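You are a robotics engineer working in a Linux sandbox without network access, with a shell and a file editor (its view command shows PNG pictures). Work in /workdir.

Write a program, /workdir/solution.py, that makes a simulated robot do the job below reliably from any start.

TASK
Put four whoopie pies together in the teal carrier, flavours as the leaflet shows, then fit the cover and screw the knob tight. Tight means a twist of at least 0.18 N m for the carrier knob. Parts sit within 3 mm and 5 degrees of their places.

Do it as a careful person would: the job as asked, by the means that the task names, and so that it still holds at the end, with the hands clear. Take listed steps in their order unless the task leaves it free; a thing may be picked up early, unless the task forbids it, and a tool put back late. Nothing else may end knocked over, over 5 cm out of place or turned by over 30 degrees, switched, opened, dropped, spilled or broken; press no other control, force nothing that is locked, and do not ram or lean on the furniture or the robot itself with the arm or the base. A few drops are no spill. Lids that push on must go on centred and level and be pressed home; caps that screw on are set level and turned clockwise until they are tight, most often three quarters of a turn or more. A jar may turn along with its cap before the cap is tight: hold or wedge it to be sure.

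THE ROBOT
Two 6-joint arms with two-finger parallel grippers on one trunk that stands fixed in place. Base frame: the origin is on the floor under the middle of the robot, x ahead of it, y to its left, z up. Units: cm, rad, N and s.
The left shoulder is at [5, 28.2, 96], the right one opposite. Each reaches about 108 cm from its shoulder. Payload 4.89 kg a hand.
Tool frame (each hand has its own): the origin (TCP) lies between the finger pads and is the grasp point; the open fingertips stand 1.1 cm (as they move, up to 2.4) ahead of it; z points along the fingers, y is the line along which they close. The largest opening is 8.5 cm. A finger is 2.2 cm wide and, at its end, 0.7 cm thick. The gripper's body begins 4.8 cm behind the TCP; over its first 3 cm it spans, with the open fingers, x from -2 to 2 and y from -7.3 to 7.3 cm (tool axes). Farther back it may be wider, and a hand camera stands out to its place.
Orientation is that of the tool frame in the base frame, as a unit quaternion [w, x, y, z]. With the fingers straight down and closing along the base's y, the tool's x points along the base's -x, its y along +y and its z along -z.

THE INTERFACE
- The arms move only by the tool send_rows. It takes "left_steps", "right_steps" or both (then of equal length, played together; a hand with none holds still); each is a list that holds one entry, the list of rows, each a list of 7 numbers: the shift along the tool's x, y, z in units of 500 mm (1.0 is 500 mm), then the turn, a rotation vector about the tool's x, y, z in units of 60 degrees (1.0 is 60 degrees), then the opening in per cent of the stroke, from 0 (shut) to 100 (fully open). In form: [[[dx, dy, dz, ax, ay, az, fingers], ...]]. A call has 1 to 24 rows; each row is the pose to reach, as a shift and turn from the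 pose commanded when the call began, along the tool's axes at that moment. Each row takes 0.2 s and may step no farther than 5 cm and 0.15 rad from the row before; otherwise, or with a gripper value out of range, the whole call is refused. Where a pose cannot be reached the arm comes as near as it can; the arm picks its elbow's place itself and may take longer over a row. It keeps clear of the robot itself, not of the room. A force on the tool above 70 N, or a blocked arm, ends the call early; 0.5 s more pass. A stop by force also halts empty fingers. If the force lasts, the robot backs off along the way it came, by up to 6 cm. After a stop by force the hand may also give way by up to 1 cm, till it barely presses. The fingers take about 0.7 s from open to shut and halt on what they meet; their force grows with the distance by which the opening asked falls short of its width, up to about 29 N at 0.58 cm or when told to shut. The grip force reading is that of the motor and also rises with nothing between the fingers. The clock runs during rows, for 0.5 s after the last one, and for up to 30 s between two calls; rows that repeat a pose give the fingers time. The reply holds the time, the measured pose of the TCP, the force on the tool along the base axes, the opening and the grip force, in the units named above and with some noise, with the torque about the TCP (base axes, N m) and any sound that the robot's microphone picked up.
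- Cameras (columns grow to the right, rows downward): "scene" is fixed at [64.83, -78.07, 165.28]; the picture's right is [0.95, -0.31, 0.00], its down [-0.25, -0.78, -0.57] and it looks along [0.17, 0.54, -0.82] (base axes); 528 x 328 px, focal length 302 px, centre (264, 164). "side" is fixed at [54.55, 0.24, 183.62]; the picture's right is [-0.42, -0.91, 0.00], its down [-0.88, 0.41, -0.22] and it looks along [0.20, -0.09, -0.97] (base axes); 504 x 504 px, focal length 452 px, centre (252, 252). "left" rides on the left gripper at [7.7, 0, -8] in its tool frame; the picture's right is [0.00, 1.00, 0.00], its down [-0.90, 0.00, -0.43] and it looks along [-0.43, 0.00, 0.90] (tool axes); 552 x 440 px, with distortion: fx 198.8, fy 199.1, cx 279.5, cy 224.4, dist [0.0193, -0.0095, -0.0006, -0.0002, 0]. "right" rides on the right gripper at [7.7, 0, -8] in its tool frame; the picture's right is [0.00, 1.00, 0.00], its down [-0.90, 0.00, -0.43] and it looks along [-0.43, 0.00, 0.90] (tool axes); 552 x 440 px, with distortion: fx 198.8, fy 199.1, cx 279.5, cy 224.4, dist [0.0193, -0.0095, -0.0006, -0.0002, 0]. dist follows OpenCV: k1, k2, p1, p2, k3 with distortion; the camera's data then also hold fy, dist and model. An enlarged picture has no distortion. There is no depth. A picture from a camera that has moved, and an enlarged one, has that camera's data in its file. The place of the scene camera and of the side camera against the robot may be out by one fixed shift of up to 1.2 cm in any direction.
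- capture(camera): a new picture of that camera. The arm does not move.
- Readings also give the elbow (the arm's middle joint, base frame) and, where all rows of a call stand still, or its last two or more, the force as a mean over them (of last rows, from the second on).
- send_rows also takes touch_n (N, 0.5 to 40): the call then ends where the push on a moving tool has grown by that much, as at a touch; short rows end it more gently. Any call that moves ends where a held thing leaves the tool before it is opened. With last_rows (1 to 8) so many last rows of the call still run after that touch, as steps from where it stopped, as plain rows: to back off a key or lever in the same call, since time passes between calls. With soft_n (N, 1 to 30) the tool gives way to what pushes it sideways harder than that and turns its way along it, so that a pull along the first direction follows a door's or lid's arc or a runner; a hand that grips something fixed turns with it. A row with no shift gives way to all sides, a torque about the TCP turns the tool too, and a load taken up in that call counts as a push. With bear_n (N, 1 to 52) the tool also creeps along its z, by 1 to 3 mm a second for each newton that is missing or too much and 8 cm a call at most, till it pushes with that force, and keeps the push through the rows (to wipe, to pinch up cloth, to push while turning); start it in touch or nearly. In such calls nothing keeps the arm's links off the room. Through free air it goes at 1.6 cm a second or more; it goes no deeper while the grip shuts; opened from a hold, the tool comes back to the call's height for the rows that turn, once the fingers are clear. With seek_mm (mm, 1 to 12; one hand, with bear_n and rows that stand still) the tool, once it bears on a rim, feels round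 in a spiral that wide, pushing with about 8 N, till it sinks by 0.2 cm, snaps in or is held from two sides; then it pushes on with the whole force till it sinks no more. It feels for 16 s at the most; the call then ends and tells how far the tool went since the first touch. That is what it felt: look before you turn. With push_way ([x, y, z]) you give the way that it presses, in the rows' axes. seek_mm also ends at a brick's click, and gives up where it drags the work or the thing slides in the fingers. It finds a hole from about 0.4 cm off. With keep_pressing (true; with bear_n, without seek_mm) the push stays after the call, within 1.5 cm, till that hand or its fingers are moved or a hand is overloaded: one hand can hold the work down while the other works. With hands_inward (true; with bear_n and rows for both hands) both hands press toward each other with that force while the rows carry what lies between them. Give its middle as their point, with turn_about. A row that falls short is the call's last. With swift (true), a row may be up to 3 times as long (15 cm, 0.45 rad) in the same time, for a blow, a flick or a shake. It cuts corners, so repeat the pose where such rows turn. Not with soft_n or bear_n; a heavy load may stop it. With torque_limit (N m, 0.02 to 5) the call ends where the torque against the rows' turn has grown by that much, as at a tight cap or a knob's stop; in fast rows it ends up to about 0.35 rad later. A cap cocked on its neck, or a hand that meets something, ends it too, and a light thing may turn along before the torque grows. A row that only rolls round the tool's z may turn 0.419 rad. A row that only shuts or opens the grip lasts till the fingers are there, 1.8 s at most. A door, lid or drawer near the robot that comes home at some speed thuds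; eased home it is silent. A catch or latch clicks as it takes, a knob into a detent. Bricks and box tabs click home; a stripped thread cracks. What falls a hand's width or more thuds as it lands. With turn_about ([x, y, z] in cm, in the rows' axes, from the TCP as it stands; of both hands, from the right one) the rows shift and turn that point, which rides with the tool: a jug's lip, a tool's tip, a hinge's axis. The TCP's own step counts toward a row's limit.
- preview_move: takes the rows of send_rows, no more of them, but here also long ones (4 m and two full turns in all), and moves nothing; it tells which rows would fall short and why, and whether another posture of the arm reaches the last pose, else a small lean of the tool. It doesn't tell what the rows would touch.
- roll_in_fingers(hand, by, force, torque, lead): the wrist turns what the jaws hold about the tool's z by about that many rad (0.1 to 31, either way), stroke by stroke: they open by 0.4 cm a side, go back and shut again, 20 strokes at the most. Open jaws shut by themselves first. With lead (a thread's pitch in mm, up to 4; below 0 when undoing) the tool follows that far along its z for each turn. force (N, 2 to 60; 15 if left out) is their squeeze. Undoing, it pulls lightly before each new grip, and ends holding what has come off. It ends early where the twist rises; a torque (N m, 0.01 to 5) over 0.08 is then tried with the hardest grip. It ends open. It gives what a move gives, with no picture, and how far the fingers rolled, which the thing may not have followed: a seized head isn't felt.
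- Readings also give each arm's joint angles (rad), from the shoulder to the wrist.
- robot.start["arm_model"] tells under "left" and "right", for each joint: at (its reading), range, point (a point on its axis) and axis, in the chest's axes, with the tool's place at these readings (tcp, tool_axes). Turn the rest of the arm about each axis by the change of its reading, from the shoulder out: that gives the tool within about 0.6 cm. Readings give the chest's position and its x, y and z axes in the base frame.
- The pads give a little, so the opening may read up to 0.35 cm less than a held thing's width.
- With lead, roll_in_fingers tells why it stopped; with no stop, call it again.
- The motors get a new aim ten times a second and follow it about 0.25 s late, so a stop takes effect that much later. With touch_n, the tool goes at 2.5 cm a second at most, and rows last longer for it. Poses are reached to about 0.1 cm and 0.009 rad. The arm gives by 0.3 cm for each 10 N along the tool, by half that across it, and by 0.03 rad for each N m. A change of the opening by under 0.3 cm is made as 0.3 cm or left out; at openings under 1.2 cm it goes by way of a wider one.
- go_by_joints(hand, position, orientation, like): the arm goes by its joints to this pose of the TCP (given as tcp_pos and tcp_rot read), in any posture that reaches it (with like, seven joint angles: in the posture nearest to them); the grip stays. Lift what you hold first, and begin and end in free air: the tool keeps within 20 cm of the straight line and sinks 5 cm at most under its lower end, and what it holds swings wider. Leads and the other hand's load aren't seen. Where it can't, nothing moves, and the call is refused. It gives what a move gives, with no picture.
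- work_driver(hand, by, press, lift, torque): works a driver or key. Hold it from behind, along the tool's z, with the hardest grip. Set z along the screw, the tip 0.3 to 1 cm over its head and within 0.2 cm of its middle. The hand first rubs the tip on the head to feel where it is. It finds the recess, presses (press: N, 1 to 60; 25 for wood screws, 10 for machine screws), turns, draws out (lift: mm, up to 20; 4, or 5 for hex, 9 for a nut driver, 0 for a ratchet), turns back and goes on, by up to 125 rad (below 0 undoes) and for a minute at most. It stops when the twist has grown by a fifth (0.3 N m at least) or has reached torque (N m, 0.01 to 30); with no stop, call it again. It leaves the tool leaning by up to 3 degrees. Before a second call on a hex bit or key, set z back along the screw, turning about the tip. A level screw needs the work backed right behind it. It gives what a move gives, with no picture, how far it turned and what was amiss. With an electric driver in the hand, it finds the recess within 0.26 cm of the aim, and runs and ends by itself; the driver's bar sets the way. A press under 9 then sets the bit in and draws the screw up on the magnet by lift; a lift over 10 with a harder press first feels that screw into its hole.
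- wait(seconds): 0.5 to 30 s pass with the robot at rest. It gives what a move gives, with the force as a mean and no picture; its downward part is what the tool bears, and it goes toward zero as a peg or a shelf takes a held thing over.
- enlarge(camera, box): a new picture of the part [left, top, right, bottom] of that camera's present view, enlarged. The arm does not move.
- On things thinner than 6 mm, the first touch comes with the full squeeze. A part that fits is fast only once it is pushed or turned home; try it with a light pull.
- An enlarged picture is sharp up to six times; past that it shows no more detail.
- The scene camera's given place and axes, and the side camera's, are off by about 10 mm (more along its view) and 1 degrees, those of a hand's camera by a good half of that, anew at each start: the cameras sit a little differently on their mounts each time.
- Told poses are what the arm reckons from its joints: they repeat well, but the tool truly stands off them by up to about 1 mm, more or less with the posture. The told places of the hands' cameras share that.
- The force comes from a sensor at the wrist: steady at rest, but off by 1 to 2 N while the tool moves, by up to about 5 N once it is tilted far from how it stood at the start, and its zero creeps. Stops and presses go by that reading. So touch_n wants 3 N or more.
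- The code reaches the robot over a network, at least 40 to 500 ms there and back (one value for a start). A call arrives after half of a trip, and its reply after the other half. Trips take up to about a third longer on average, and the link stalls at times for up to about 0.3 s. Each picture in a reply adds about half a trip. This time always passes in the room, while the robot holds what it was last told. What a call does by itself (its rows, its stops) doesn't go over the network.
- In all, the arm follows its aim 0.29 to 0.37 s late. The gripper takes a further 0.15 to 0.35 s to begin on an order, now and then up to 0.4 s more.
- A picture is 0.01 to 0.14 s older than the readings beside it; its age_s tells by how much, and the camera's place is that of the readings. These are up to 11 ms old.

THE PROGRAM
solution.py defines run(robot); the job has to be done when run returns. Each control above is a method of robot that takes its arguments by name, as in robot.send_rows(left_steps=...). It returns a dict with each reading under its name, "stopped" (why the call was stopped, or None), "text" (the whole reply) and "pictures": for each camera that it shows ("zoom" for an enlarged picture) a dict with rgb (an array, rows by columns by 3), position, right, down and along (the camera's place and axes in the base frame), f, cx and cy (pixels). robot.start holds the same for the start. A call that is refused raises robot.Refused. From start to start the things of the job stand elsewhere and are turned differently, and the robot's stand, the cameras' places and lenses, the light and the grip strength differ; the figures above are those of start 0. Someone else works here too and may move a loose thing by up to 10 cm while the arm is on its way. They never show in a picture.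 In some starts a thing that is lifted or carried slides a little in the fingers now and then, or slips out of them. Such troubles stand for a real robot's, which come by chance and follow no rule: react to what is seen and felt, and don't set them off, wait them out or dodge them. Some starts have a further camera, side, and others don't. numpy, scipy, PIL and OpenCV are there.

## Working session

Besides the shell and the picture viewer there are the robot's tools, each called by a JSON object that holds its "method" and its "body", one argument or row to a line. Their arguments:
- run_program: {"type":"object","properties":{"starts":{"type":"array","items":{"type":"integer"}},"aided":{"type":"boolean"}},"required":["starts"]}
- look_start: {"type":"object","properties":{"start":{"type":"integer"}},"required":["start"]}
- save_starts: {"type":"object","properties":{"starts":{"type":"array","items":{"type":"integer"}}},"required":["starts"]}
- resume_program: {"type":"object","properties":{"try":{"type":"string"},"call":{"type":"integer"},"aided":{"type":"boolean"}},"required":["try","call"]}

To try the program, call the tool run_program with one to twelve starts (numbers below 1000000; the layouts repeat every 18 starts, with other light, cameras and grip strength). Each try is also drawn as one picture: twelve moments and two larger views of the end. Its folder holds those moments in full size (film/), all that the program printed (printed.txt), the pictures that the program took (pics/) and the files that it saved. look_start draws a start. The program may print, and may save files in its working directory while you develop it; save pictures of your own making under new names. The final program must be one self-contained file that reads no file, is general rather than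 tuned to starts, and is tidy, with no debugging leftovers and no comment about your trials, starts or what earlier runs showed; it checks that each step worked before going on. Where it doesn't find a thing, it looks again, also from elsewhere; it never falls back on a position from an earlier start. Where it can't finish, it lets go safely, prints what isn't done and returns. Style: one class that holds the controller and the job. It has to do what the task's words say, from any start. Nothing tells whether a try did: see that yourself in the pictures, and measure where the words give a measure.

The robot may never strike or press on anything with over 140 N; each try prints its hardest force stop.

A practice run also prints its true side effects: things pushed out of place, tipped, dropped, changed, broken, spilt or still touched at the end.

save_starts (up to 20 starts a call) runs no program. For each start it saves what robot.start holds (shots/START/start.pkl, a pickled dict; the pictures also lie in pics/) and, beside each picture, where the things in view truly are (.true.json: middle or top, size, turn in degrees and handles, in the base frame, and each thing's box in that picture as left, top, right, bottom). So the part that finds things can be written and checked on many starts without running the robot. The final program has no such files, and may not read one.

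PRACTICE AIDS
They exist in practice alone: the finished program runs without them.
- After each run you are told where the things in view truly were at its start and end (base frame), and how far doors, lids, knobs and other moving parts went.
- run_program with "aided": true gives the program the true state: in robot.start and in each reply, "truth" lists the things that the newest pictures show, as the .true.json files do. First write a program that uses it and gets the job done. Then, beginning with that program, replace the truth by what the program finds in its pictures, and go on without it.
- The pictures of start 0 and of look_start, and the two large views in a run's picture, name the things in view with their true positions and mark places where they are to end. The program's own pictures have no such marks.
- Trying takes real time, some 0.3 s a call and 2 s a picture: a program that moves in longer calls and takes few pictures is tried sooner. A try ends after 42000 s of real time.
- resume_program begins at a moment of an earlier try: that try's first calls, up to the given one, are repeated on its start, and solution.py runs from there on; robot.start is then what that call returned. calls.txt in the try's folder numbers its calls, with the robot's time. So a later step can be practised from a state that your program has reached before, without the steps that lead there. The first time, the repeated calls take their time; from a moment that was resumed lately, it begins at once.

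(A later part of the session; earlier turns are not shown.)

{"method": "run_program", "body": {
  "starts": [105,106,107,108,109,110,111,112,113,114,115,116]
}}

```text
start 105: the program ran to its end; ended at 1280 s after 557 calls; force stops 0; side effects: none; picture: runs/038_start105/film.png
truly, at the start (base frame, cm): pie carrier middle [81.7, -13.4, 78.8], turned -91.0 degrees; chocolate cake cap middle [81.6, 6.3, 75.3], turned -173.0 degrees; marshmallow filling middle [80.6, -30.9, 75.0], turned -89.0 degrees; chocolate cake cap middle [80.6, 14.8, 75.3], turned -83.0 degrees; red velvet cake cap middle [73.1, 5.2, 75.3], turned -133.0 degrees; marshmallow filling middle [64.0, -39.2, 75.0], turned -89.0 degrees; red velvet cake cap middle [89.2, 15.8, 75.3], turned -13.0 degrees; chocolate cake cap middle [79.6, 23.3, 75.3], turned -93.0 degrees; mint filling middle [63.8, -31.3, 75.0], turned -89.0 degrees; chocolate cake cap middle [71.1, 22.3, 75.3], turned 57.0 degrees; vanilla cake cap middle [72.1, 13.8, 75.3], turned -53.0 degrees; strawberry filling middle [72.1, -31.1, 75.0], turned -89.0 degrees; vanilla cake cap middle [90.2, 7.3, 75.3], turned 127.0 degrees; carrier cover middle [77.9, -47.2, 78.3], turned -89.0 degrees; carrier knob middle [88.1, 24.4, 75.9], turned -83.0 degrees; cake tray middle [80.6, 14.8, 74.5], turned -83.0 degrees
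truly, at the end (base frame, cm): pie carrier middle [81.7, -13.4, 78.8], turned -90.0 degrees; chocolate cake cap middle [85.8, -17.6, 76.3], turned -177.0 degrees; marshmallow filling middle [77.4, -9.1, 77.8], turned -134.0 degrees; chocolate cake cap middle [77.3, -9.1, 79.4], turned -108.0 degrees; red velvet cake cap middle [77.4, -17.5, 76.3], turned -134.0 degrees; marshmallow filling middle [77.4, -17.5, 77.8], turned -46.0 degrees; red velvet cake cap middle [77.4, -17.6, 79.4], turned -16.0 degrees; chocolate cake cap middle [77.5, -9.1, 76.3], turned -94.0 degrees; mint filling middle [85.8, -17.6, 77.8], turned -88.0 degrees; chocolate cake cap middle [85.8, -17.7, 79.4], turned 8.0 degrees; vanilla cake cap middle [86.0, -9.1, 76.3], turned -52.0 degrees; strawberry filling middle [85.9, -9.2, 77.8], turned -53.0 degrees; vanilla cake cap middle [85.9, -9.2, 79.4], turned 128.0 degrees; carrier cover middle [81.7, -13.4, 78.5], turned -88.0 degrees; carrier knob middle [81.7, -13.4, 83.9], turned -98.0 degrees; filling tray middle [74.4, -42.5, 74.5], turned -89.0 degrees
Done: four pies are in the carrier, the cover is on and the knob is tight.

start 106: the program ran to its end; ended at 1259 s after 611 calls; force stops 0; side effects: none; picture: runs/038_start106/film.png
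truly, at the start (base frame, cm): pie carrier middle [88.4, -7.9, 78.8], turned -91.0 degrees; chocolate cake cap middle [82.9, 13.2, 75.3], turned -173.0 degrees; marshmallow filling middle [89.8, -29.1, 75.0], turned -98.0 degrees; chocolate cake cap middle [81.8, 21.8, 75.3], turned -83.0 degrees; red velvet cake cap middle [74.4, 12.1, 75.3], turned -133.0 degrees; marshmallow filling middle [72.0, -34.6, 75.0], turned -98.0 degrees; red velvet cake cap middle [90.4, 22.8, 75.3], turned -13.0 degrees; chocolate cake cap middle [80.8, 30.3, 75.3], turned -93.0 degrees; mint filling middle [73.1, -26.6, 75.0], turned -98.0 degrees; chocolate cake cap middle [72.2, 29.2, 75.3], turned 57.0 degrees; vanilla cake cap middle [73.3, 20.7, 75.3], turned -53.0 degrees; strawberry filling middle [81.3, -27.8, 75.0], turned -98.0 degrees; vanilla cake cap middle [91.4, 14.3, 75.3], turned 127.0 degrees; carrier cover middle [84.3, -44.8, 78.3], turned -98.0 degrees; carrier knob middle [89.3, 31.4, 75.9], turned -83.0 degrees
truly, at the end (base frame, cm): pie carrier middle [88.5, -7.9, 78.8], turned -91.0 degrees; chocolate cake cap middle [92.6, -12.3, 76.3], turned -175.0 degrees; marshmallow filling middle [84.3, -3.6, 77.8], turned -99.0 degrees; chocolate cake cap middle [84.2, -3.6, 79.4], turned -108.0 degrees; red velvet cake cap middle [84.2, -12.1, 76.3], turned -137.0 degrees; marshmallow filling middle [84.1, -12.1, 77.8], turned -93.0 degrees; red velvet cake cap middle [84.0, -12.0, 79.4], turned 8.0 degrees; chocolate cake cap middle [84.2, -3.6, 76.3], turned -96.0 degrees; mint filling middle [92.6, -12.3, 77.8], turned -104.0 degrees; chocolate cake cap middle [92.6, -12.3, 79.4], turned 57.0 degrees; vanilla cake cap middle [92.8, -3.8, 76.3], turned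 -41.0 degrees; strawberry filling middle [92.8, -3.8, 77.8], turned -89.0 degrees; vanilla cake cap middle [92.8, -3.8, 79.4], turned 138.0 degrees; carrier cover middle [88.5, -8.0, 78.5], turned -101.0 degrees; carrier knob middle [88.5, -7.9, 83.9], turned -93.0 degrees; filling tray middle [81.7, -39.5, 74.5], turned -98.0 degrees
Done: four pies are in the carrier, the cover is on and the knob is tight.

start 107: the program ran to its end; ended at 1240 s after 572 calls; force stops 0; side effects: none; picture: runs/038_start107/film.png
truly, at the start (base frame, cm): pie carrier middle [83.0, -10.8, 78.8], turned -98.0 degrees; chocolate cake cap middle [81.3, 10.4, 75.3], turned 179.0 degrees; marshmallow filling middle [87.6, -33.7, 75.0], turned -90.0 degrees; chocolate cake cap middle [81.4, 19.0, 75.3], turned -91.0 degrees; red velvet cake cap middle [72.7, 10.6, 75.3], turned -141.0 degrees; marshmallow filling middle [70.7, -41.6, 75.0], turned -90.0 degrees; red velvet cake cap middle [90.0, 18.8, 75.3], turned -21.0 degrees; chocolate cake cap middle [81.6, 27.6, 75.3], turned -101.0 degrees; mint filling middle [70.8, -33.6, 75.0], turned -90.0 degrees; chocolate cake cap middle [73.0, 27.8, 75.3], turned 49.0 degrees; vanilla cake cap middle [72.8, 19.2, 75.3], turned -61.0 degrees; strawberry filling middle [79.1, -33.7, 75.0], turned -90.0 degrees; vanilla cake cap middle [89.9, 10.2, 75.3], turned 119.0 degrees; carrier cover middle [84.4, -50.0, 78.3], turned -90.0 degrees; carrier knob middle [90.2, 27.4, 75.9], turned -91.0 degrees
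truly, at the end (base frame, cm): pie carrier middle [83.0, -10.8, 78.8], turned -98.0 degrees; chocolate cake cap middle [86.7, -15.5, 76.3], turned -101.0 degrees; marshmallow filling middle [79.4, -6.0, 77.8], turned -137.0 degrees; chocolate cake cap middle [79.4, -5.9, 79.4], turned -131.0 degrees; red velvet cake cap middle [78.3, -14.4, 76.3], turned -140.0 degrees; marshmallow filling middle [78.2, -14.3, 77.8], turned -91.0 degrees; red velvet cake cap middle [78.3, -14.3, 79.4], turned -19.0 degrees; chocolate cake cap middle [79.4, -6.1, 76.3], turned -110.0 degrees; mint filling middle [86.7, -15.5, 77.8], turned -96.0 degrees; chocolate cake cap middle [86.6, -15.5, 79.4], turned 6.0 degrees; vanilla cake cap middle [87.9, -7.1, 76.3], turned -61.0 degrees; strawberry filling middle [87.9, -7.1, 77.8], turned -55.0 degrees; vanilla cake cap middle [87.9, -7.1, 79.4], turned 120.0 degrees; carrier cover middle [83.0, -10.8, 78.5], turned -100.0 degrees; carrier knob middle [83.0, -10.8, 83.9], turned -104.0 degrees; filling tray middle [81.0, -45.2, 74.5], turned -90.0 degrees
Done: four pies are in the carrier, the cover is on and the knob is tight.

start 108: the program ran to its end; ended at 1365 s after 535 calls; force stops 0; side effects: none; picture: runs/038_start108/film.png
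truly, at the start (base frame, cm): pie carrier middle [88.3, -14.3, 78.8], turned -91.0 degrees; chocolate cake cap middle [86.5, 8.5, 75.3], turned -162.0 degrees; marshmallow filling middle [87.4, -36.5, 75.0], turned -77.0 degrees; chocolate cake cap middle [83.8, 16.6, 75.3], turned -72.0 degrees; red velvet cake cap middle [78.3, 5.7, 75.3], turned -122.0 degrees; marshmallow filling middle [72.7, -48.0, 75.0], turned -77.0 degrees; red velvet cake cap middle [91.9, 19.3, 75.3], turned -2.0 degrees; chocolate cake cap middle [81.0, 24.8, 75.3], turned -82.0 degrees; mint filling middle [71.0, -40.2, 75.0], turned -77.0 degrees; chocolate cake cap middle [72.9, 22.1, 75.3], turned 68.0 degrees; vanilla cake cap middle [75.6, 13.9, 75.3], turned -42.0 degrees; strawberry filling middle [79.1, -38.4, 75.0], turned -77.0 degrees; vanilla cake cap middle [94.6, 11.2, 75.3], turned 138.0 degrees; carrier cover middle [87.9, -53.1, 78.3], turned -77.0 degrees; carrier knob middle [89.2, 27.5, 75.9], turned -72.0 degrees; cake tray middle [83.8, 16.6, 74.5], turned -72.0 degrees
truly, at the end (base frame, cm): pie carrier middle [88.3, -14.3, 78.8], turned -91.0 degrees; chocolate cake cap middle [92.4, -18.7, 76.3], turned -164.0 degrees; marshmallow filling middle [84.1, -9.9, 77.8], turned -27.0 degrees; chocolate cake cap middle [84.1, -10.0, 79.4], turned -103.0 degrees; red velvet cake cap middle [83.9, -18.5, 76.3], turned -122.0 degrees; marshmallow filling middle [84.0, -18.5, 77.8], turned -76.0 degrees; red velvet cake cap middle [84.0, -18.5, 79.4], turned 3.0 degrees; chocolate cake cap middle [84.0, -10.0, 76.3], turned -79.0 degrees; mint filling middle [92.4, -18.6, 77.8], turned -76.0 degrees; chocolate cake cap middle [92.5, -18.6, 79.4], turned 29.0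 degrees; vanilla cake cap middle [92.5, -10.2, 76.3], turned -37.0 degrees; strawberry filling middle [92.5, -10.1, 77.8], turned -58.0 degrees; vanilla cake cap middle [92.6, -10.1, 79.4], turned 142.0 degrees; carrier cover middle [88.3, -14.3, 78.5], turned -77.0 degrees; carrier knob middle [88.3, -14.3, 83.9], turned -83.0 degrees; filling tray middle [83.5, -49.1, 74.5], turned -77.0 degrees
Done: four pies are in the carrier, the cover is on and the knob is tight.

start 109: the program ran to its end; ended at 1231 s after 543 calls; force stops 0; side effects: none; picture: runs/038_start109/film.png
truly, at the start (base frame, cm): pie carrier middle [84.8, -7.7, 78.8], turned -96.0 degrees; chocolate cake cap middle [74.5, 14.4, 75.3], turned 174.0 degrees; marshmallow filling middle [85.7, -30.2, 75.0], turned -97.0 degrees; chocolate cake cap middle [75.4, 23.0, 75.3], turned -96.0 degrees; red velvet cake cap middle [65.9, 15.4, 75.3], turned -146.0 degrees; marshmallow filling middle [68.1, -36.3, 75.0], turned -97.0 degrees; red velvet cake cap middle [84.0, 22.0, 75.3], turned -26.0 degrees; chocolate cake cap middle [76.3, 31.5, 75.3], turned -106.0 degrees; mint filling middle [69.0, -28.3, 75.0], turned -97.0 degrees; chocolate cake cap middle [67.8, 32.5, 75.3], turned 44.0 degrees; vanilla cake cap middle [66.9, 23.9, 75.3], turned -66.0 degrees; strawberry filling middle [77.2, -29.3, 75.0], turned -97.0 degrees; vanilla cake cap middle [83.0, 13.5, 75.3], turned 114.0 degrees; carrier cover middle [80.7, -46.1, 78.3], turned -97.0 degrees; carrier knob middle [84.9, 30.6, 75.9], turned -96.0 degrees
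truly, at the end (base frame, cm): pie carrier middle [84.7, -7.7, 78.8], turned -95.0 degrees; chocolate cake cap middle [88.6, -12.4, 76.3], turned 169.0 degrees; marshmallow filling middle [80.9, -3.1, 77.8], turned -137.0 degrees; chocolate cake cap middle [88.5, -12.4, 79.4], turned -136.0 degrees; red velvet cake cap middle [80.2, -11.6, 76.3], turned -146.0 degrees; marshmallow filling middle [80.1, -11.6, 77.8], turned -91.0 degrees; red velvet cake cap middle [80.2, -11.6, 79.4], turned -14.0 degrees; chocolate cake cap middle [80.9, -3.1, 76.3], turned -109.0 degrees; mint filling middle [88.6, -12.4, 77.8], turned -101.0 degrees; chocolate cake cap middle [80.8, -3.1, 79.4], turned 11.0 degrees; vanilla cake cap middle [89.3, -3.9, 76.3], turned -66.0 degrees; strawberry filling middle [89.3, -3.9, 77.8], turned -46.0 degrees; vanilla cake cap middle [89.3, -4.0, 79.4], turned 123.0 degrees; carrier cover middle [84.7, -7.8, 78.5], turned -100.0 degrees; carrier knob middle [84.7, -7.7, 83.9], turned -112.0 degrees; filling tray middle [77.9, -40.9, 74.5], turned -97.0 degrees
Done: four pies are in the carrier, the cover is on and the knob is tight.

start 110: the program ran to its end; ended at 1172 s after 493 calls; force stops 0; side effects: none; picture: runs/038_start110/film.png
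truly, at the start (base frame, cm): pie carrier middle [83.5, -11.4, 78.8], turned 83.0 degrees; chocolate cake cap middle [74.8, 9.9, 75.3], turned 169.0 degrees; marshmallow filling middle [81.5, -35.7, 75.0], turned -79.0 degrees; chocolate cake cap middle [76.4, 18.4, 75.3], turned -101.0 degrees; red velvet cake cap middle [66.3, 11.5, 75.3], turned -151.0 degrees; marshmallow filling middle [66.5, -46.7, 75.0], turned -79.0 degrees; red velvet cake cap middle [84.8, 16.8, 75.3], turned -31.0 degrees; chocolate cake cap middle [78.0, 26.8, 75.3], turned -111.0 degrees; mint filling middle [65.0, -38.9, 75.0], turned -79.0 degrees; chocolate cake cap middle [69.5, 28.4, 75.3], turned 39.0 degrees; vanilla cake cap middle [67.9, 19.9, 75.3], turned -71.0 degrees; strawberry filling middle [73.1, -37.3, 75.0], turned -79.0 degrees; vanilla cake cap middle [83.2, 8.3, 75.3], turned 109.0 degrees; carrier cover middle [81.5, -52.3, 78.3], turned -79.0 degrees; carrier knob middle [86.4, 25.2, 75.9], turned -101.0 degrees; cake tray middle [76.4, 18.4, 74.5], turned -101.0 degrees
truly, at the end (base frame, cm): pie carrier middle [83.6, -11.3, 78.8], turned 82.0 degrees; chocolate cake cap middle [87.4, -16.1, 76.3], turned 163.0 degrees; marshmallow filling middle [79.7, -6.6, 77.8], turned -27.0 degrees; chocolate cake cap middle [87.4, -16.1, 79.4], turned -145.0 degrees; red velvet cake cap middle [79.0, -15.1, 76.3], turned -150.0 degrees; marshmallow filling middle [79.0, -15.2, 77.8], turned -84.0 degrees; red velvet cake cap middle [79.0, -15.2, 79.4], turned -45.0 degrees; chocolate cake cap middle [79.7, -6.5, 76.3], turned -115.0 degrees; mint filling middle [87.4, -16.1, 77.8], turned -84.0 degrees; chocolate cake cap middle [79.6, -6.5, 79.4], turned 2.0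 degrees; vanilla cake cap middle [88.2, -7.7, 76.3], turned -70.0 degrees; strawberry filling middle [88.3, -7.7, 77.8], turned -57.0 degrees; vanilla cake cap middle [88.2, -7.8, 79.4], turned 109.0 degrees; carrier cover middle [83.6, -11.4, 78.5], turned -84.0 degrees; carrier knob middle [83.6, -11.3, 83.9], turned -121.0 degrees; filling tray middle [77.3, -48.2, 74.5], turned -79.0 degrees
Done: four pies are in the carrier, the cover is on and the knob is tight.

start 111: the program ran to its end; ended at 1108 s after 541 calls; force stops 0; side effects: none; picture: runs/038_start111/film.png
truly, at the start (base frame, cm): pie carrier middle [82.8, -12.9, 78.8], turned -79.0 degrees; chocolate cake cap middle [82.4, 10.2, 75.3], turned -176.0 degrees; marshmallow filling middle [91.6, -37.7, 75.0], turned -97.0 degrees; chocolate cake cap middle [81.8, 18.8, 75.3], turned -86.0 degrees; red velvet cake cap middle [73.8, 9.6, 75.3], turned -136.0 degrees; marshmallow filling middle [74.0, -43.7, 75.0], turned -97.0 degrees; red velvet cake cap middle [90.3, 19.5, 75.3], turned -16.0 degrees; chocolate cake cap middle [81.1, 27.4, 75.3], turned -96.0 degrees; mint filling middle [74.9, -35.7, 75.0], turned -97.0 degrees; chocolate cake cap middle [72.5, 26.7, 75.3], turned 54.0 degrees; vanilla cake cap middle [73.2, 18.2, 75.3], turned -56.0 degrees; strawberry filling middle [83.2, -36.7, 75.0], turned -97.0 degrees; vanilla cake cap middle [91.0, 10.9, 75.3], turned 124.0 degrees; carrier cover middle [86.7, -53.5, 78.3], turned -97.0 degrees; carrier knob middle [89.7, 28.1, 75.9], turned -86.0 degrees; cake tray middle [81.8, 18.8, 74.5], turned -86.0 degrees
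truly, at the end (base frame, cm): pie carrier middle [82.8, -12.8, 78.8], turned -79.0 degrees; chocolate cake cap middle [87.7, -16.2, 76.3], turned -85.0 degrees; marshmallow filling middle [77.9, -9.5, 77.8], turned -133.0 degrees; chocolate cake cap middle [77.8, -9.5, 79.4], turned -105.0 degrees; red velvet cake cap middle [79.5, -17.7, 76.3], turned -125.0 degrees; marshmallow filling middle [79.5, -17.8, 77.8], turned -82.0 degrees; red velvet cake cap middle [79.4, -17.7, 79.4], turned -5.0 degrees; chocolate cake cap middle [77.9, -9.5, 76.3], turned -97.0 degrees; mint filling middle [87.7, -16.2, 77.8], turned -96.0 degrees; chocolate cake cap middle [87.7, -16.2, 79.4], turned 34.0 degrees; vanilla cake cap middle [86.1, -7.9, 76.3], turned -40.0 degrees; strawberry filling middle [86.1, -7.9, 77.8], turned -41.0 degrees; vanilla cake cap middle [86.2, -8.0, 79.4], turned 134.0 degrees; carrier cover middle [82.8, -12.9, 78.5], turned -87.0 degrees; carrier knob middle [82.8, -12.8, 83.9], turned -96.0 degrees; filling tray middle [83.8, -48.4, 74.5], turned -97.0 degrees
Done: four pies are in the carrier, the cover is on and the knob is tight.

start 112: the program ran to its end; ended at 1230 s after 588 calls; force stops 0; side effects: none; picture: runs/038_start112/film.png
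truly, at the start (base frame, cm): pie carrier middle [88.1, -12.2, 78.8], turned -101.0 degrees; chocolate cake cap middle [81.3, 10.6, 75.3], turned 173.0 degrees; marshmallow filling middle [93.0, -32.4, 75.0], turned -94.0 degrees; chocolate cake cap middle [82.3, 19.2, 75.3], turned -97.0 degrees; red velvet cake cap middle [72.7, 11.7, 75.3], turned -147.0 degrees; marshmallow filling middle [75.7, -39.3, 75.0], turned -94.0 degrees; red velvet cake cap middle [90.8, 18.1, 75.3], turned -27.0 degrees; chocolate cake cap middle [83.4, 27.7, 75.3], turned -107.0 degrees; mint filling middle [76.3, -31.3, 75.0], turned -94.0 degrees; chocolate cake cap middle [74.8, 28.8, 75.3], turned 43.0 degrees; vanilla cake cap middle [73.8, 20.2, 75.3], turned -67.0 degrees; strawberry filling middle [84.5, -31.9, 75.0], turned -94.0 degrees; vanilla cake cap middle [89.8, 9.6, 75.3], turned 113.0 degrees; carrier cover middle [88.8, -48.5, 78.3], turned -94.0 degrees; carrier knob middle [91.9, 26.7, 75.9], turned -97.0 degrees; cake tray middle [82.3, 19.2, 74.5], turned -97.0 degrees
truly, at the end (base frame, cm): pie carrier middle [88.0, -12.2, 78.8], turned -101.0 degrees; chocolate cake cap middle [91.3, -17.2, 76.3], turned -113.0 degrees; marshmallow filling middle [84.7, -7.3, 77.8], turned -64.0 degrees; chocolate cake cap middle [91.3, -17.1, 79.4], turned -143.0 degrees; red velvet cake cap middle [83.0, -15.6, 76.3], turned -147.0 degrees; marshmallow filling middle [83.1, -15.5, 77.8], turned -95.0 degrees; red velvet cake cap middle [83.1, -15.6, 79.4], turned -21.0 degrees; chocolate cake cap middle [84.7, -7.3, 76.3], turned -115.0 degrees; mint filling middle [91.3, -17.1, 77.8], turned -105.0 degrees; chocolate cake cap middle [84.7, -7.3, 79.4], turned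 0.0 degrees; vanilla cake cap middle [93.1, -8.8, 76.3], turned -68.0 degrees; strawberry filling middle [93.0, -8.9, 77.8], turned -64.0 degrees; vanilla cake cap middle [93.0, -8.9, 79.4], turned 112.0 degrees; carrier cover middle [88.0, -12.2, 78.5], turned -104.0 degrees; carrier knob middle [88.0, -12.2, 83.9], turned -109.0 degrees; filling tray middle [85.8, -43.5, 74.5], turned -94.0 degrees
Done: four pies are in the carrier, the cover is on and the knob is tight.

start 113: the program ran to its end; ended at 1038 s after 512 calls; force stops 0; side effects: none; picture: runs/038_start113/film.png
truly, at the start (base frame, cm): pie carrier middle [81.0, -13.7, 78.8], turned -89.0 degrees; chocolate cake cap middle [77.9, 4.1, 75.3], turned -180.0 degrees; marshmallow filling middle [81.9, -31.7, 75.0], turned -84.0 degrees; chocolate cake cap middle [77.8, 12.7, 75.3], turned -90.0 degrees; red velvet cake cap middle [69.3, 4.0, 75.3], turned -140.0 degrees; marshmallow filling middle [66.0, -41.4, 75.0], turned -84.0 degrees; red velvet cake cap middle [86.4, 12.7, 75.3], turned -20.0 degrees; chocolate cake cap middle [77.8, 21.3, 75.3], turned -100.0 degrees; mint filling middle [65.2, -33.4, 75.0], turned -84.0 degrees; chocolate cake cap middle [69.2, 21.2, 75.3], turned 50.0 degrees; vanilla cake cap middle [69.2, 12.6, 75.3], turned -60.0 degrees; strawberry filling middle [73.4, -32.6, 75.0], turned -84.0 degrees; vanilla cake cap middle [86.5, 4.1, 75.3], turned 120.0 degrees; carrier cover middle [80.5, -48.2, 78.3], turned -84.0 degrees; carrier knob middle [86.4, 21.3, 75.9], turned -90.0 degrees; cake tray middle [77.8, 12.7, 74.5], turned -90.0 degrees
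truly, at the end (base frame, cm): pie carrier middle [81.0, -13.6, 78.8], turned -89.0 degrees; chocolate cake cap middle [85.4, -17.7, 76.3], turned -180.0 degrees; marshmallow filling middle [76.6, -9.5, 77.8], turned -29.0 degrees; chocolate cake cap middle [76.6, -9.5, 79.4], turned -119.0 degrees; red velvet cake cap middle [76.9, -17.9, 76.3], turned -139.0 degrees; marshmallow filling middle [76.9, -17.9, 77.8], turned -75.0 degrees; red velvet cake cap middle [76.9, -18.0, 79.4], turned 6.0 degrees; chocolate cake cap middle [76.7, -9.6, 76.3], turned -116.0 degrees; mint filling middle [85.4, -17.8, 77.8], turned -83.0 degrees; chocolate cake cap middle [85.4, -17.8, 79.4], turned 18.0 degrees; vanilla cake cap middle [85.1, -9.2, 76.3], turned -60.0 degrees; strawberry filling middle [85.1, -9.3, 77.8], turned -53.0 degrees; vanilla cake cap middle [85.2, -9.3, 79.4], turned 130.0 degrees; carrier cover middle [81.0, -13.6, 78.5], turned -81.0 degrees; carrier knob middle [81.0, -13.6, 83.9], turned -100.0 degrees; filling tray middle [76.7, -43.8, 74.5], turned -84.0 degrees
Done: four pies are in the carrier, the cover is on and the knob is tight.

start 114: the program ran to its end; ended at 1114 s after 545 calls; force stops 0; side effects: none; picture: runs/038_start114/film.png
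truly, at the start (base frame, cm): pie carrier middle [90.1, -17.4, 78.8], turned -100.0 degrees; chocolate cake cap middle [83.6, 9.2, 75.3], turned -166.0 degrees; marshmallow filling middle [91.6, -37.3, 75.0], turned -89.0 degrees; chocolate cake cap middle [81.5, 17.5, 75.3], turned -76.0 degrees; red velvet cake cap middle [75.2, 7.1, 75.3], turned -126.0 degrees; marshmallow filling middle [74.9, -45.7, 75.0], turned -89.0 degrees; red velvet cake cap middle [89.9, 19.6, 75.3], turned -6.0 degrees; chocolate cake cap middle [79.5, 25.9, 75.3], turned -86.0 degrees; mint filling middle [74.8, -37.7, 75.0], turned -89.0 degrees; chocolate cake cap middle [71.1, 23.9, 75.3], turned 64.0 degrees; vanilla cake cap middle [73.2, 15.5, 75.3], turned -46.0 degrees; strawberry filling middle [83.1, -37.5, 75.0], turned -89.0 degrees; vanilla cake cap middle [91.9, 11.2, 75.3], turned 134.0 degrees; carrier cover middle [88.8, -53.7, 78.3], turned -89.0 degrees; carrier knob middle [87.8, 27.9, 75.9], turned -76.0 degrees
truly, at the end (base frame, cm): pie carrier middle [90.1, -17.3, 78.8], turned -100.0 degrees; chocolate cake cap middle [93.6, -22.3, 76.3], turned -178.0 degrees; marshmallow filling middle [86.7, -12.4, 77.8], turned -144.0 degrees; chocolate cake cap middle [86.7, -12.5, 79.4], turned -115.0 degrees; red velvet cake cap middle [85.2, -20.8, 76.3], turned -127.0 degrees; marshmallow filling middle [85.2, -20.8, 77.8], turned -89.0 degrees; red velvet cake cap middle [85.2, -20.7, 79.4], turned 4.0 degrees; chocolate cake cap middle [86.7, -12.4, 76.3], turned -95.0 degrees; mint filling middle [93.5, -22.4, 77.8], turned -94.0 degrees; chocolate cake cap middle [93.5, -22.3, 79.4], turned 14.0 degrees; vanilla cake cap middle [95.0, -14.0, 76.3],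 turned -41.0 degrees; strawberry filling middle [94.9, -13.9, 77.8], turned -59.0 degrees; vanilla cake cap middle [95.0, -13.9, 79.4], turned 135.0 degrees; carrier cover middle [90.0, -17.4, 78.5], turned -99.0 degrees; carrier knob middle [90.1, -17.3, 83.9], turned -84.0 degrees; filling tray middle [85.3, -49.0, 74.5], turned -89.0 degrees
Done: four pies are in the carrier, the cover is on and the knob is tight.

start 115: the program ran to its end; ended at 1178 s after 575 calls; force stops 0; side effects: none; picture: runs/038_start115/film.png
truly, at the start (base frame, cm): pie carrier middle [80.7, -16.7, 78.8], turned -96.0 degrees; chocolate cake cap middle [80.5, 6.5, 75.3], turned -169.0 degrees; marshmallow filling middle [85.5, -35.5, 75.0], turned -91.0 degrees; chocolate cake cap middle [78.9, 14.9, 75.3], turned -79.0 degrees; red velvet cake cap middle [72.1, 4.9, 75.3], turned -129.0 degrees; marshmallow filling middle [68.5, -43.1, 75.0], turned -91.0 degrees; red velvet cake cap middle [87.4, 16.5, 75.3], turned -9.0 degrees; chocolate cake cap middle [77.3, 23.4, 75.3], turned -89.0 degrees; mint filling middle [68.7, -35.1, 75.0], turned -91.0 degrees; chocolate cake cap middle [68.9, 21.8, 75.3], turned 61.0 degrees; vanilla cake cap middle [70.5, 13.3, 75.3], turned -49.0 degrees; strawberry filling middle [77.0, -35.3, 75.0], turned -91.0 degrees; vanilla cake cap middle [89.0, 8.1, 75.3], turned 131.0 degrees; carrier cover middle [82.0, -51.7, 78.3], turned -91.0 degrees; carrier knob middle [85.8, 25.0, 75.9], turned -79.0 degrees; filling tray middle [78.7, -46.9, 74.5], turned -91.0 degrees
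truly, at the end (base frame, cm): pie carrier middle [80.7, -16.7, 78.8], turned -96.0 degrees; chocolate cake cap middle [84.5, -21.3, 76.3], turned -172.0 degrees; marshmallow filling middle [76.9, -12.1, 77.8], turned -157.0 degrees; chocolate cake cap middle [76.8, -12.1, 79.4], turned -109.0 degrees; red velvet cake cap middle [76.1, -20.5, 76.3], turned -130.0 degrees; marshmallow filling middle [76.1, -20.4, 77.8], turned -91.0 degrees; red velvet cake cap middle [76.1, -20.4, 79.4], turned -18.0 degrees; chocolate cake cap middle [77.0, -12.1, 76.3], turned -55.0 degrees; mint filling middle [84.5, -21.3, 77.8], turned -96.0 degrees; chocolate cake cap middle [84.6, -21.3, 79.4], turned 26.0 degrees; vanilla cake cap middle [85.3, -12.9, 76.3], turned -48.0 degrees; strawberry filling middle [85.3, -12.9, 77.8], turned -56.0 degrees; vanilla cake cap middle [85.4, -12.9, 79.4], turned 132.0 degrees; carrier cover middle [80.8, -16.7, 78.5], turned -96.0 degrees; carrier knob middle [80.7, -16.7, 83.9], turned -91.0 degrees; filling tray middle [78.7, -46.9, 74.5], turned -91.0 degrees
Done: four pies are in the carrier, the cover is on and the knob is tight.

start 116: the program ran to its end; ended at 1215 s after 703 calls; force stops 0; side effects: none; picture: runs/038_start116/film.png
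truly, at the start (base frame, cm): pie carrier middle [85.1, -10.6, 78.8], turned -93.0 degrees; chocolate cake cap middle [81.6, 15.9, 75.3], turned 173.0 degrees; marshmallow filling middle [91.9, -32.7, 75.0], turned -94.0 degrees; chocolate cake cap middle [82.7, 24.4, 75.3], turned -97.0 degrees; red velvet cake cap middle [73.0, 16.9, 75.3], turned -147.0 degrees; marshmallow filling middle [74.6, -39.6, 75.0], turned -94.0 degrees; red velvet cake cap middle [91.2, 23.3, 75.3], turned -27.0 degrees; chocolate cake cap middle [83.7, 32.9, 75.3], turned -107.0 degrees; mint filling middle [75.1, -31.6, 75.0], turned -94.0 degrees; chocolate cake cap middle [75.2, 34.0, 75.3], turned 43.0 degrees; vanilla cake cap middle [74.1, 25.5, 75.3], turned -67.0 degrees; strawberry filling middle [83.4, -32.1, 75.0], turned -94.0 degrees; vanilla cake cap middle [90.1, 14.8, 75.3], turned 113.0 degrees; carrier cover middle [87.7, -48.8, 78.3], turned -94.0 degrees; carrier knob middle [92.3, 31.8, 75.9], turned -97.0 degrees; cake tray middle [82.7, 24.4, 74.5], turned -97.0 degrees
truly, at the end (base frame, cm): pie carrier middle [85.0, -10.7, 78.8], turned -93.0 degrees; chocolate cake cap middle [89.0, -15.2, 76.3], turned 174.0 degrees; marshmallow filling middle [81.0, -6.3, 77.8], turned -135.0 degrees; chocolate cake cap middle [89.0, -15.1, 79.4], turned -134.0 degrees; red velvet cake cap middle [80.6, -14.8, 76.3], turned -147.0 degrees; marshmallow filling middle [80.6, -14.8, 77.8], turned -89.0 degrees; red velvet cake cap middle [80.6, -14.7, 79.4], turned -21.0 degrees; chocolate cake cap middle [81.0, -6.3, 76.3], turned -105.0 degrees; mint filling middle [89.0, -15.1, 77.8], turned -94.0 degrees; chocolate cake cap middle [81.0, -6.1, 79.4], turned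 15.0 degrees; vanilla cake cap middle [89.5, -6.8, 76.3], turned -71.0 degrees; strawberry filling middle [89.4, -6.7, 77.8], turned -63.0 degrees; vanilla cake cap middle [89.5, -6.7, 79.4], turned 109.0 degrees; carrier cover middle [86.2, -36.3, 78.7], turned -102.0 degrees; carrier knob middle [92.3, 31.8, 75.9], turned -97.0 degrees; filling tray middle [84.6, -43.7, 74.5], turned -94.0 degrees
Stopped: the cover does not go home over whole pies. Not done: 0 of the 12 pie layers, the cover, the knob.
```

```bash
cd /workdir; n=$(grep -n '^fit_cover' runs/038_start116/log.txt | head -1 | cut -d: -f1); tail -n +$n runs/038_start116/log.txt | grep -v set_gap | cut -c1-200 | head -70
```

```text
fit_cover t 948.30
 pick right <cover teal [87.6, -48.92, 0.4] t=1> cover 0 t 948.30
  sight_part -> right <cover teal [87.62, -48.86, 0.4] t=2> cover 13.00 = view119
  sight_part -> right <cover teal [87.62, -48.86, 0.4] t=2> cover 5.00 = view120
 pick -> = True [0.0, 0.0, 8.88] 3.81 43.20 yaw-0 lean-0
      ! call 559 t 972.00 stopped in row 6 (right hand): the held thing left the tool; the commanded pose is now the thud [86.08, -26.77, 93.45] gap 3.00 0.00 F [0.00, -1.70, 0.90] T [0.24, 0.00, -0.0
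  squeezes -> right = False
 sight_load -> view121 = False
      ~ move right [84.99, -10.78, 19.48] yaw-5 lean-0 False calls 6 off [1.09, -16.01, -0.09] yaw-3 lean0 carry_over
 recover t 976.50
  survey 0 cover teal t 976.50
   inspect t 976.50
    sight_carrier -> view122 = <carrier teal [85.01, -10.79, -0.01] q=1.00 s=0.69> d [0.02, -0.01, -0.01]
    measure_layer -> view122 0 = [0.01, -0.02, 0.0]
    measure_layer -> view122 1 = [0.09, 0.0, 0.0]
    measure_layer -> view122 2 = [0.01, 0.03, 0.0]
    measure_layer -> view122 3 = [0.03, 0.05, 0.0]
   inspect -> = True
  survey -> = None <knob white [92.39, 31.93, 0.4] t=1>
   <cover teal [86.68, -36.02, 0.4] t=1> {'right': np.float32(0.17184547), 'left': np.float32(0.13082525)} [85.01, -10.79, 0.0]
 inspect t 995.90
  sight_carrier -> view129 = <carrier teal [85.01, -10.78, -0.02] q=1.00 s=0.68> d [0.0, 0.01, -0.02]
  measure_layer -> view129 0 = [0.01, -0.03, 0.0]
  measure_layer -> view129 1 = [0.09, 0.01, 0.0]
  measure_layer -> view129 2 = [0.0, 0.04, 0.0]
  measure_layer -> view129 3 = [0.03, 0.05, 0.0]
 inspect -> = True
 pick right <cover teal [86.68, -36.02, 0.4] t=1> cover 0 t 1003.80
  sight_part -> right <cover teal [86.58, -36.12, 0.4] t=2> cover 13.00 = view130
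  sight_part -> right <cover teal [86.7, -36.1, 0.4] t=2> cover 5.00 = view131
 pick -> = True [0.07, -0.0, 9.11] 3.81 43.40 yaw0 lean0
  squeezes -> right = True
 sight_load -> view132 = True [-0.09, -0.0, 9.11] 3.81 42.70
 sight_carrier -> view132 = <carrier teal [85.0, -10.79, 0.02] q=1.00 s=0.67> d [-0.0, -0.01, 0.02]
  squeezes -> right = True
 sight_load -> view133 = True [-0.03, -0.0, 9.11] 3.81 42.90
 sight_carrier -> view133 = <carrier teal [85.0, -10.76, 0.01] q=1.00 s=0.62> d [-0.01, 0.03, 0.01]
      ! call 601 t 1034.40 stopped in row 13 (right hand): the force on the tool changed by as much as was asked; the  [84.98, -10.73, 86.08] gap 3.81 43.60 F [-0.90, -1.10, -0.90] T [0.15, -0.12, -0.
      ~ move right [84.93, -10.76, 10.41] None False calls 1 off [0.05, 0.03, 1.62] yaw-5 lean0 lower
 recover t 1034.40
  put_down [86.7, -36.1, 0.4] t 1034.40
   release -> = <cover teal [86.71, -36.09, 0.5] t=2>
 inspect t 1051.80
      ~ move right [87.0, -10.76, 20.0] yaw-0 lean-0 True calls 3 off [-0.02, 0.09, 0.0] yaw0 lean-0 travel
  sight_carrier -> view134 = <carrier teal [84.99, -10.8, -0.01] q=1.00 s=0.68> d [-0.01, -0.04, -0.01]
  measure_layer -> view134 0 = [0.01, -0.03, 0.0]
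  measure_layer -> view134 1 = [0.09, 0.0, 0.0]
  measure_layer -> view134 2 = [0.0, 0.04, 0.0]
  measure_layer -> view134 3 = [0.03, 0.04, 0.0]
 inspect -> = True
 pick right <cover teal [86.71, -36.09, 0.5] t=2> cover 0 t 1057.00
  sight_part -> right <cover teal [86.55, -36.25, 0.4] t=2> cover 13.00 = view135
  sight_part -> right <cover teal [86.68, -36.22, 0.4] t=2> cover 5.00 = view136
 pick -> = True [0.09, -0.0, 9.12] 3.81 42.70 yaw0 lean0
  squeezes -> right = True
 sight_load -> view137 = True [-0.03, -0.0, 9.12] 3.81 43.30
 sight_carrier -> view137 = <carrier teal [84.98, -10.81, 0.01] q=1.00 s=0.62> d [-0.0, -0.01, 0.01]
  squeezes -> right = True
 sight_load -> view138 = True [-0.06, -0.0, 9.12] 3.81 43.40
 sight_carrier -> view138 = <carrier teal [85.0, -10.78, 0.01] q=1.00 s=0.59> d [0.01, 0.03, 0.01]
      ! call 633 t 1088.70 stopped in row 12 (right hand): the force on the tool changed by as much as was asked; the  [84.94, -10.78, 86.08] gap 3.81 43.00 F [-0.50, -1.60, -0.90] T [0.21, -0.08, -0.
      ~ move right [84.92, -10.78, 10.42] None False calls 1 off [0.02, -0.0, 1.61] yaw-5 lean0 lower
 recover t 1088.70
  put_down [86.68, -36.22, 0.4] t 1088.70
   release -> = <cover teal [86.7, -36.22, 0.46] t=2>
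 inspect t 1106.30
  sight_carrier -> view139 = <carrier teal [84.97, -10.79, -0.01] q=1.00 s=0.69> d [-0.03, -0.01, -0.01]
  measure_layer -> view139 0 = [0.01, -0.02, 0.0]
  measure_layer -> view139 1 = [0.09, 0.0, 0.0]
  measure_layer -> view139 2 = [0.0, 0.03, 0.0]
```

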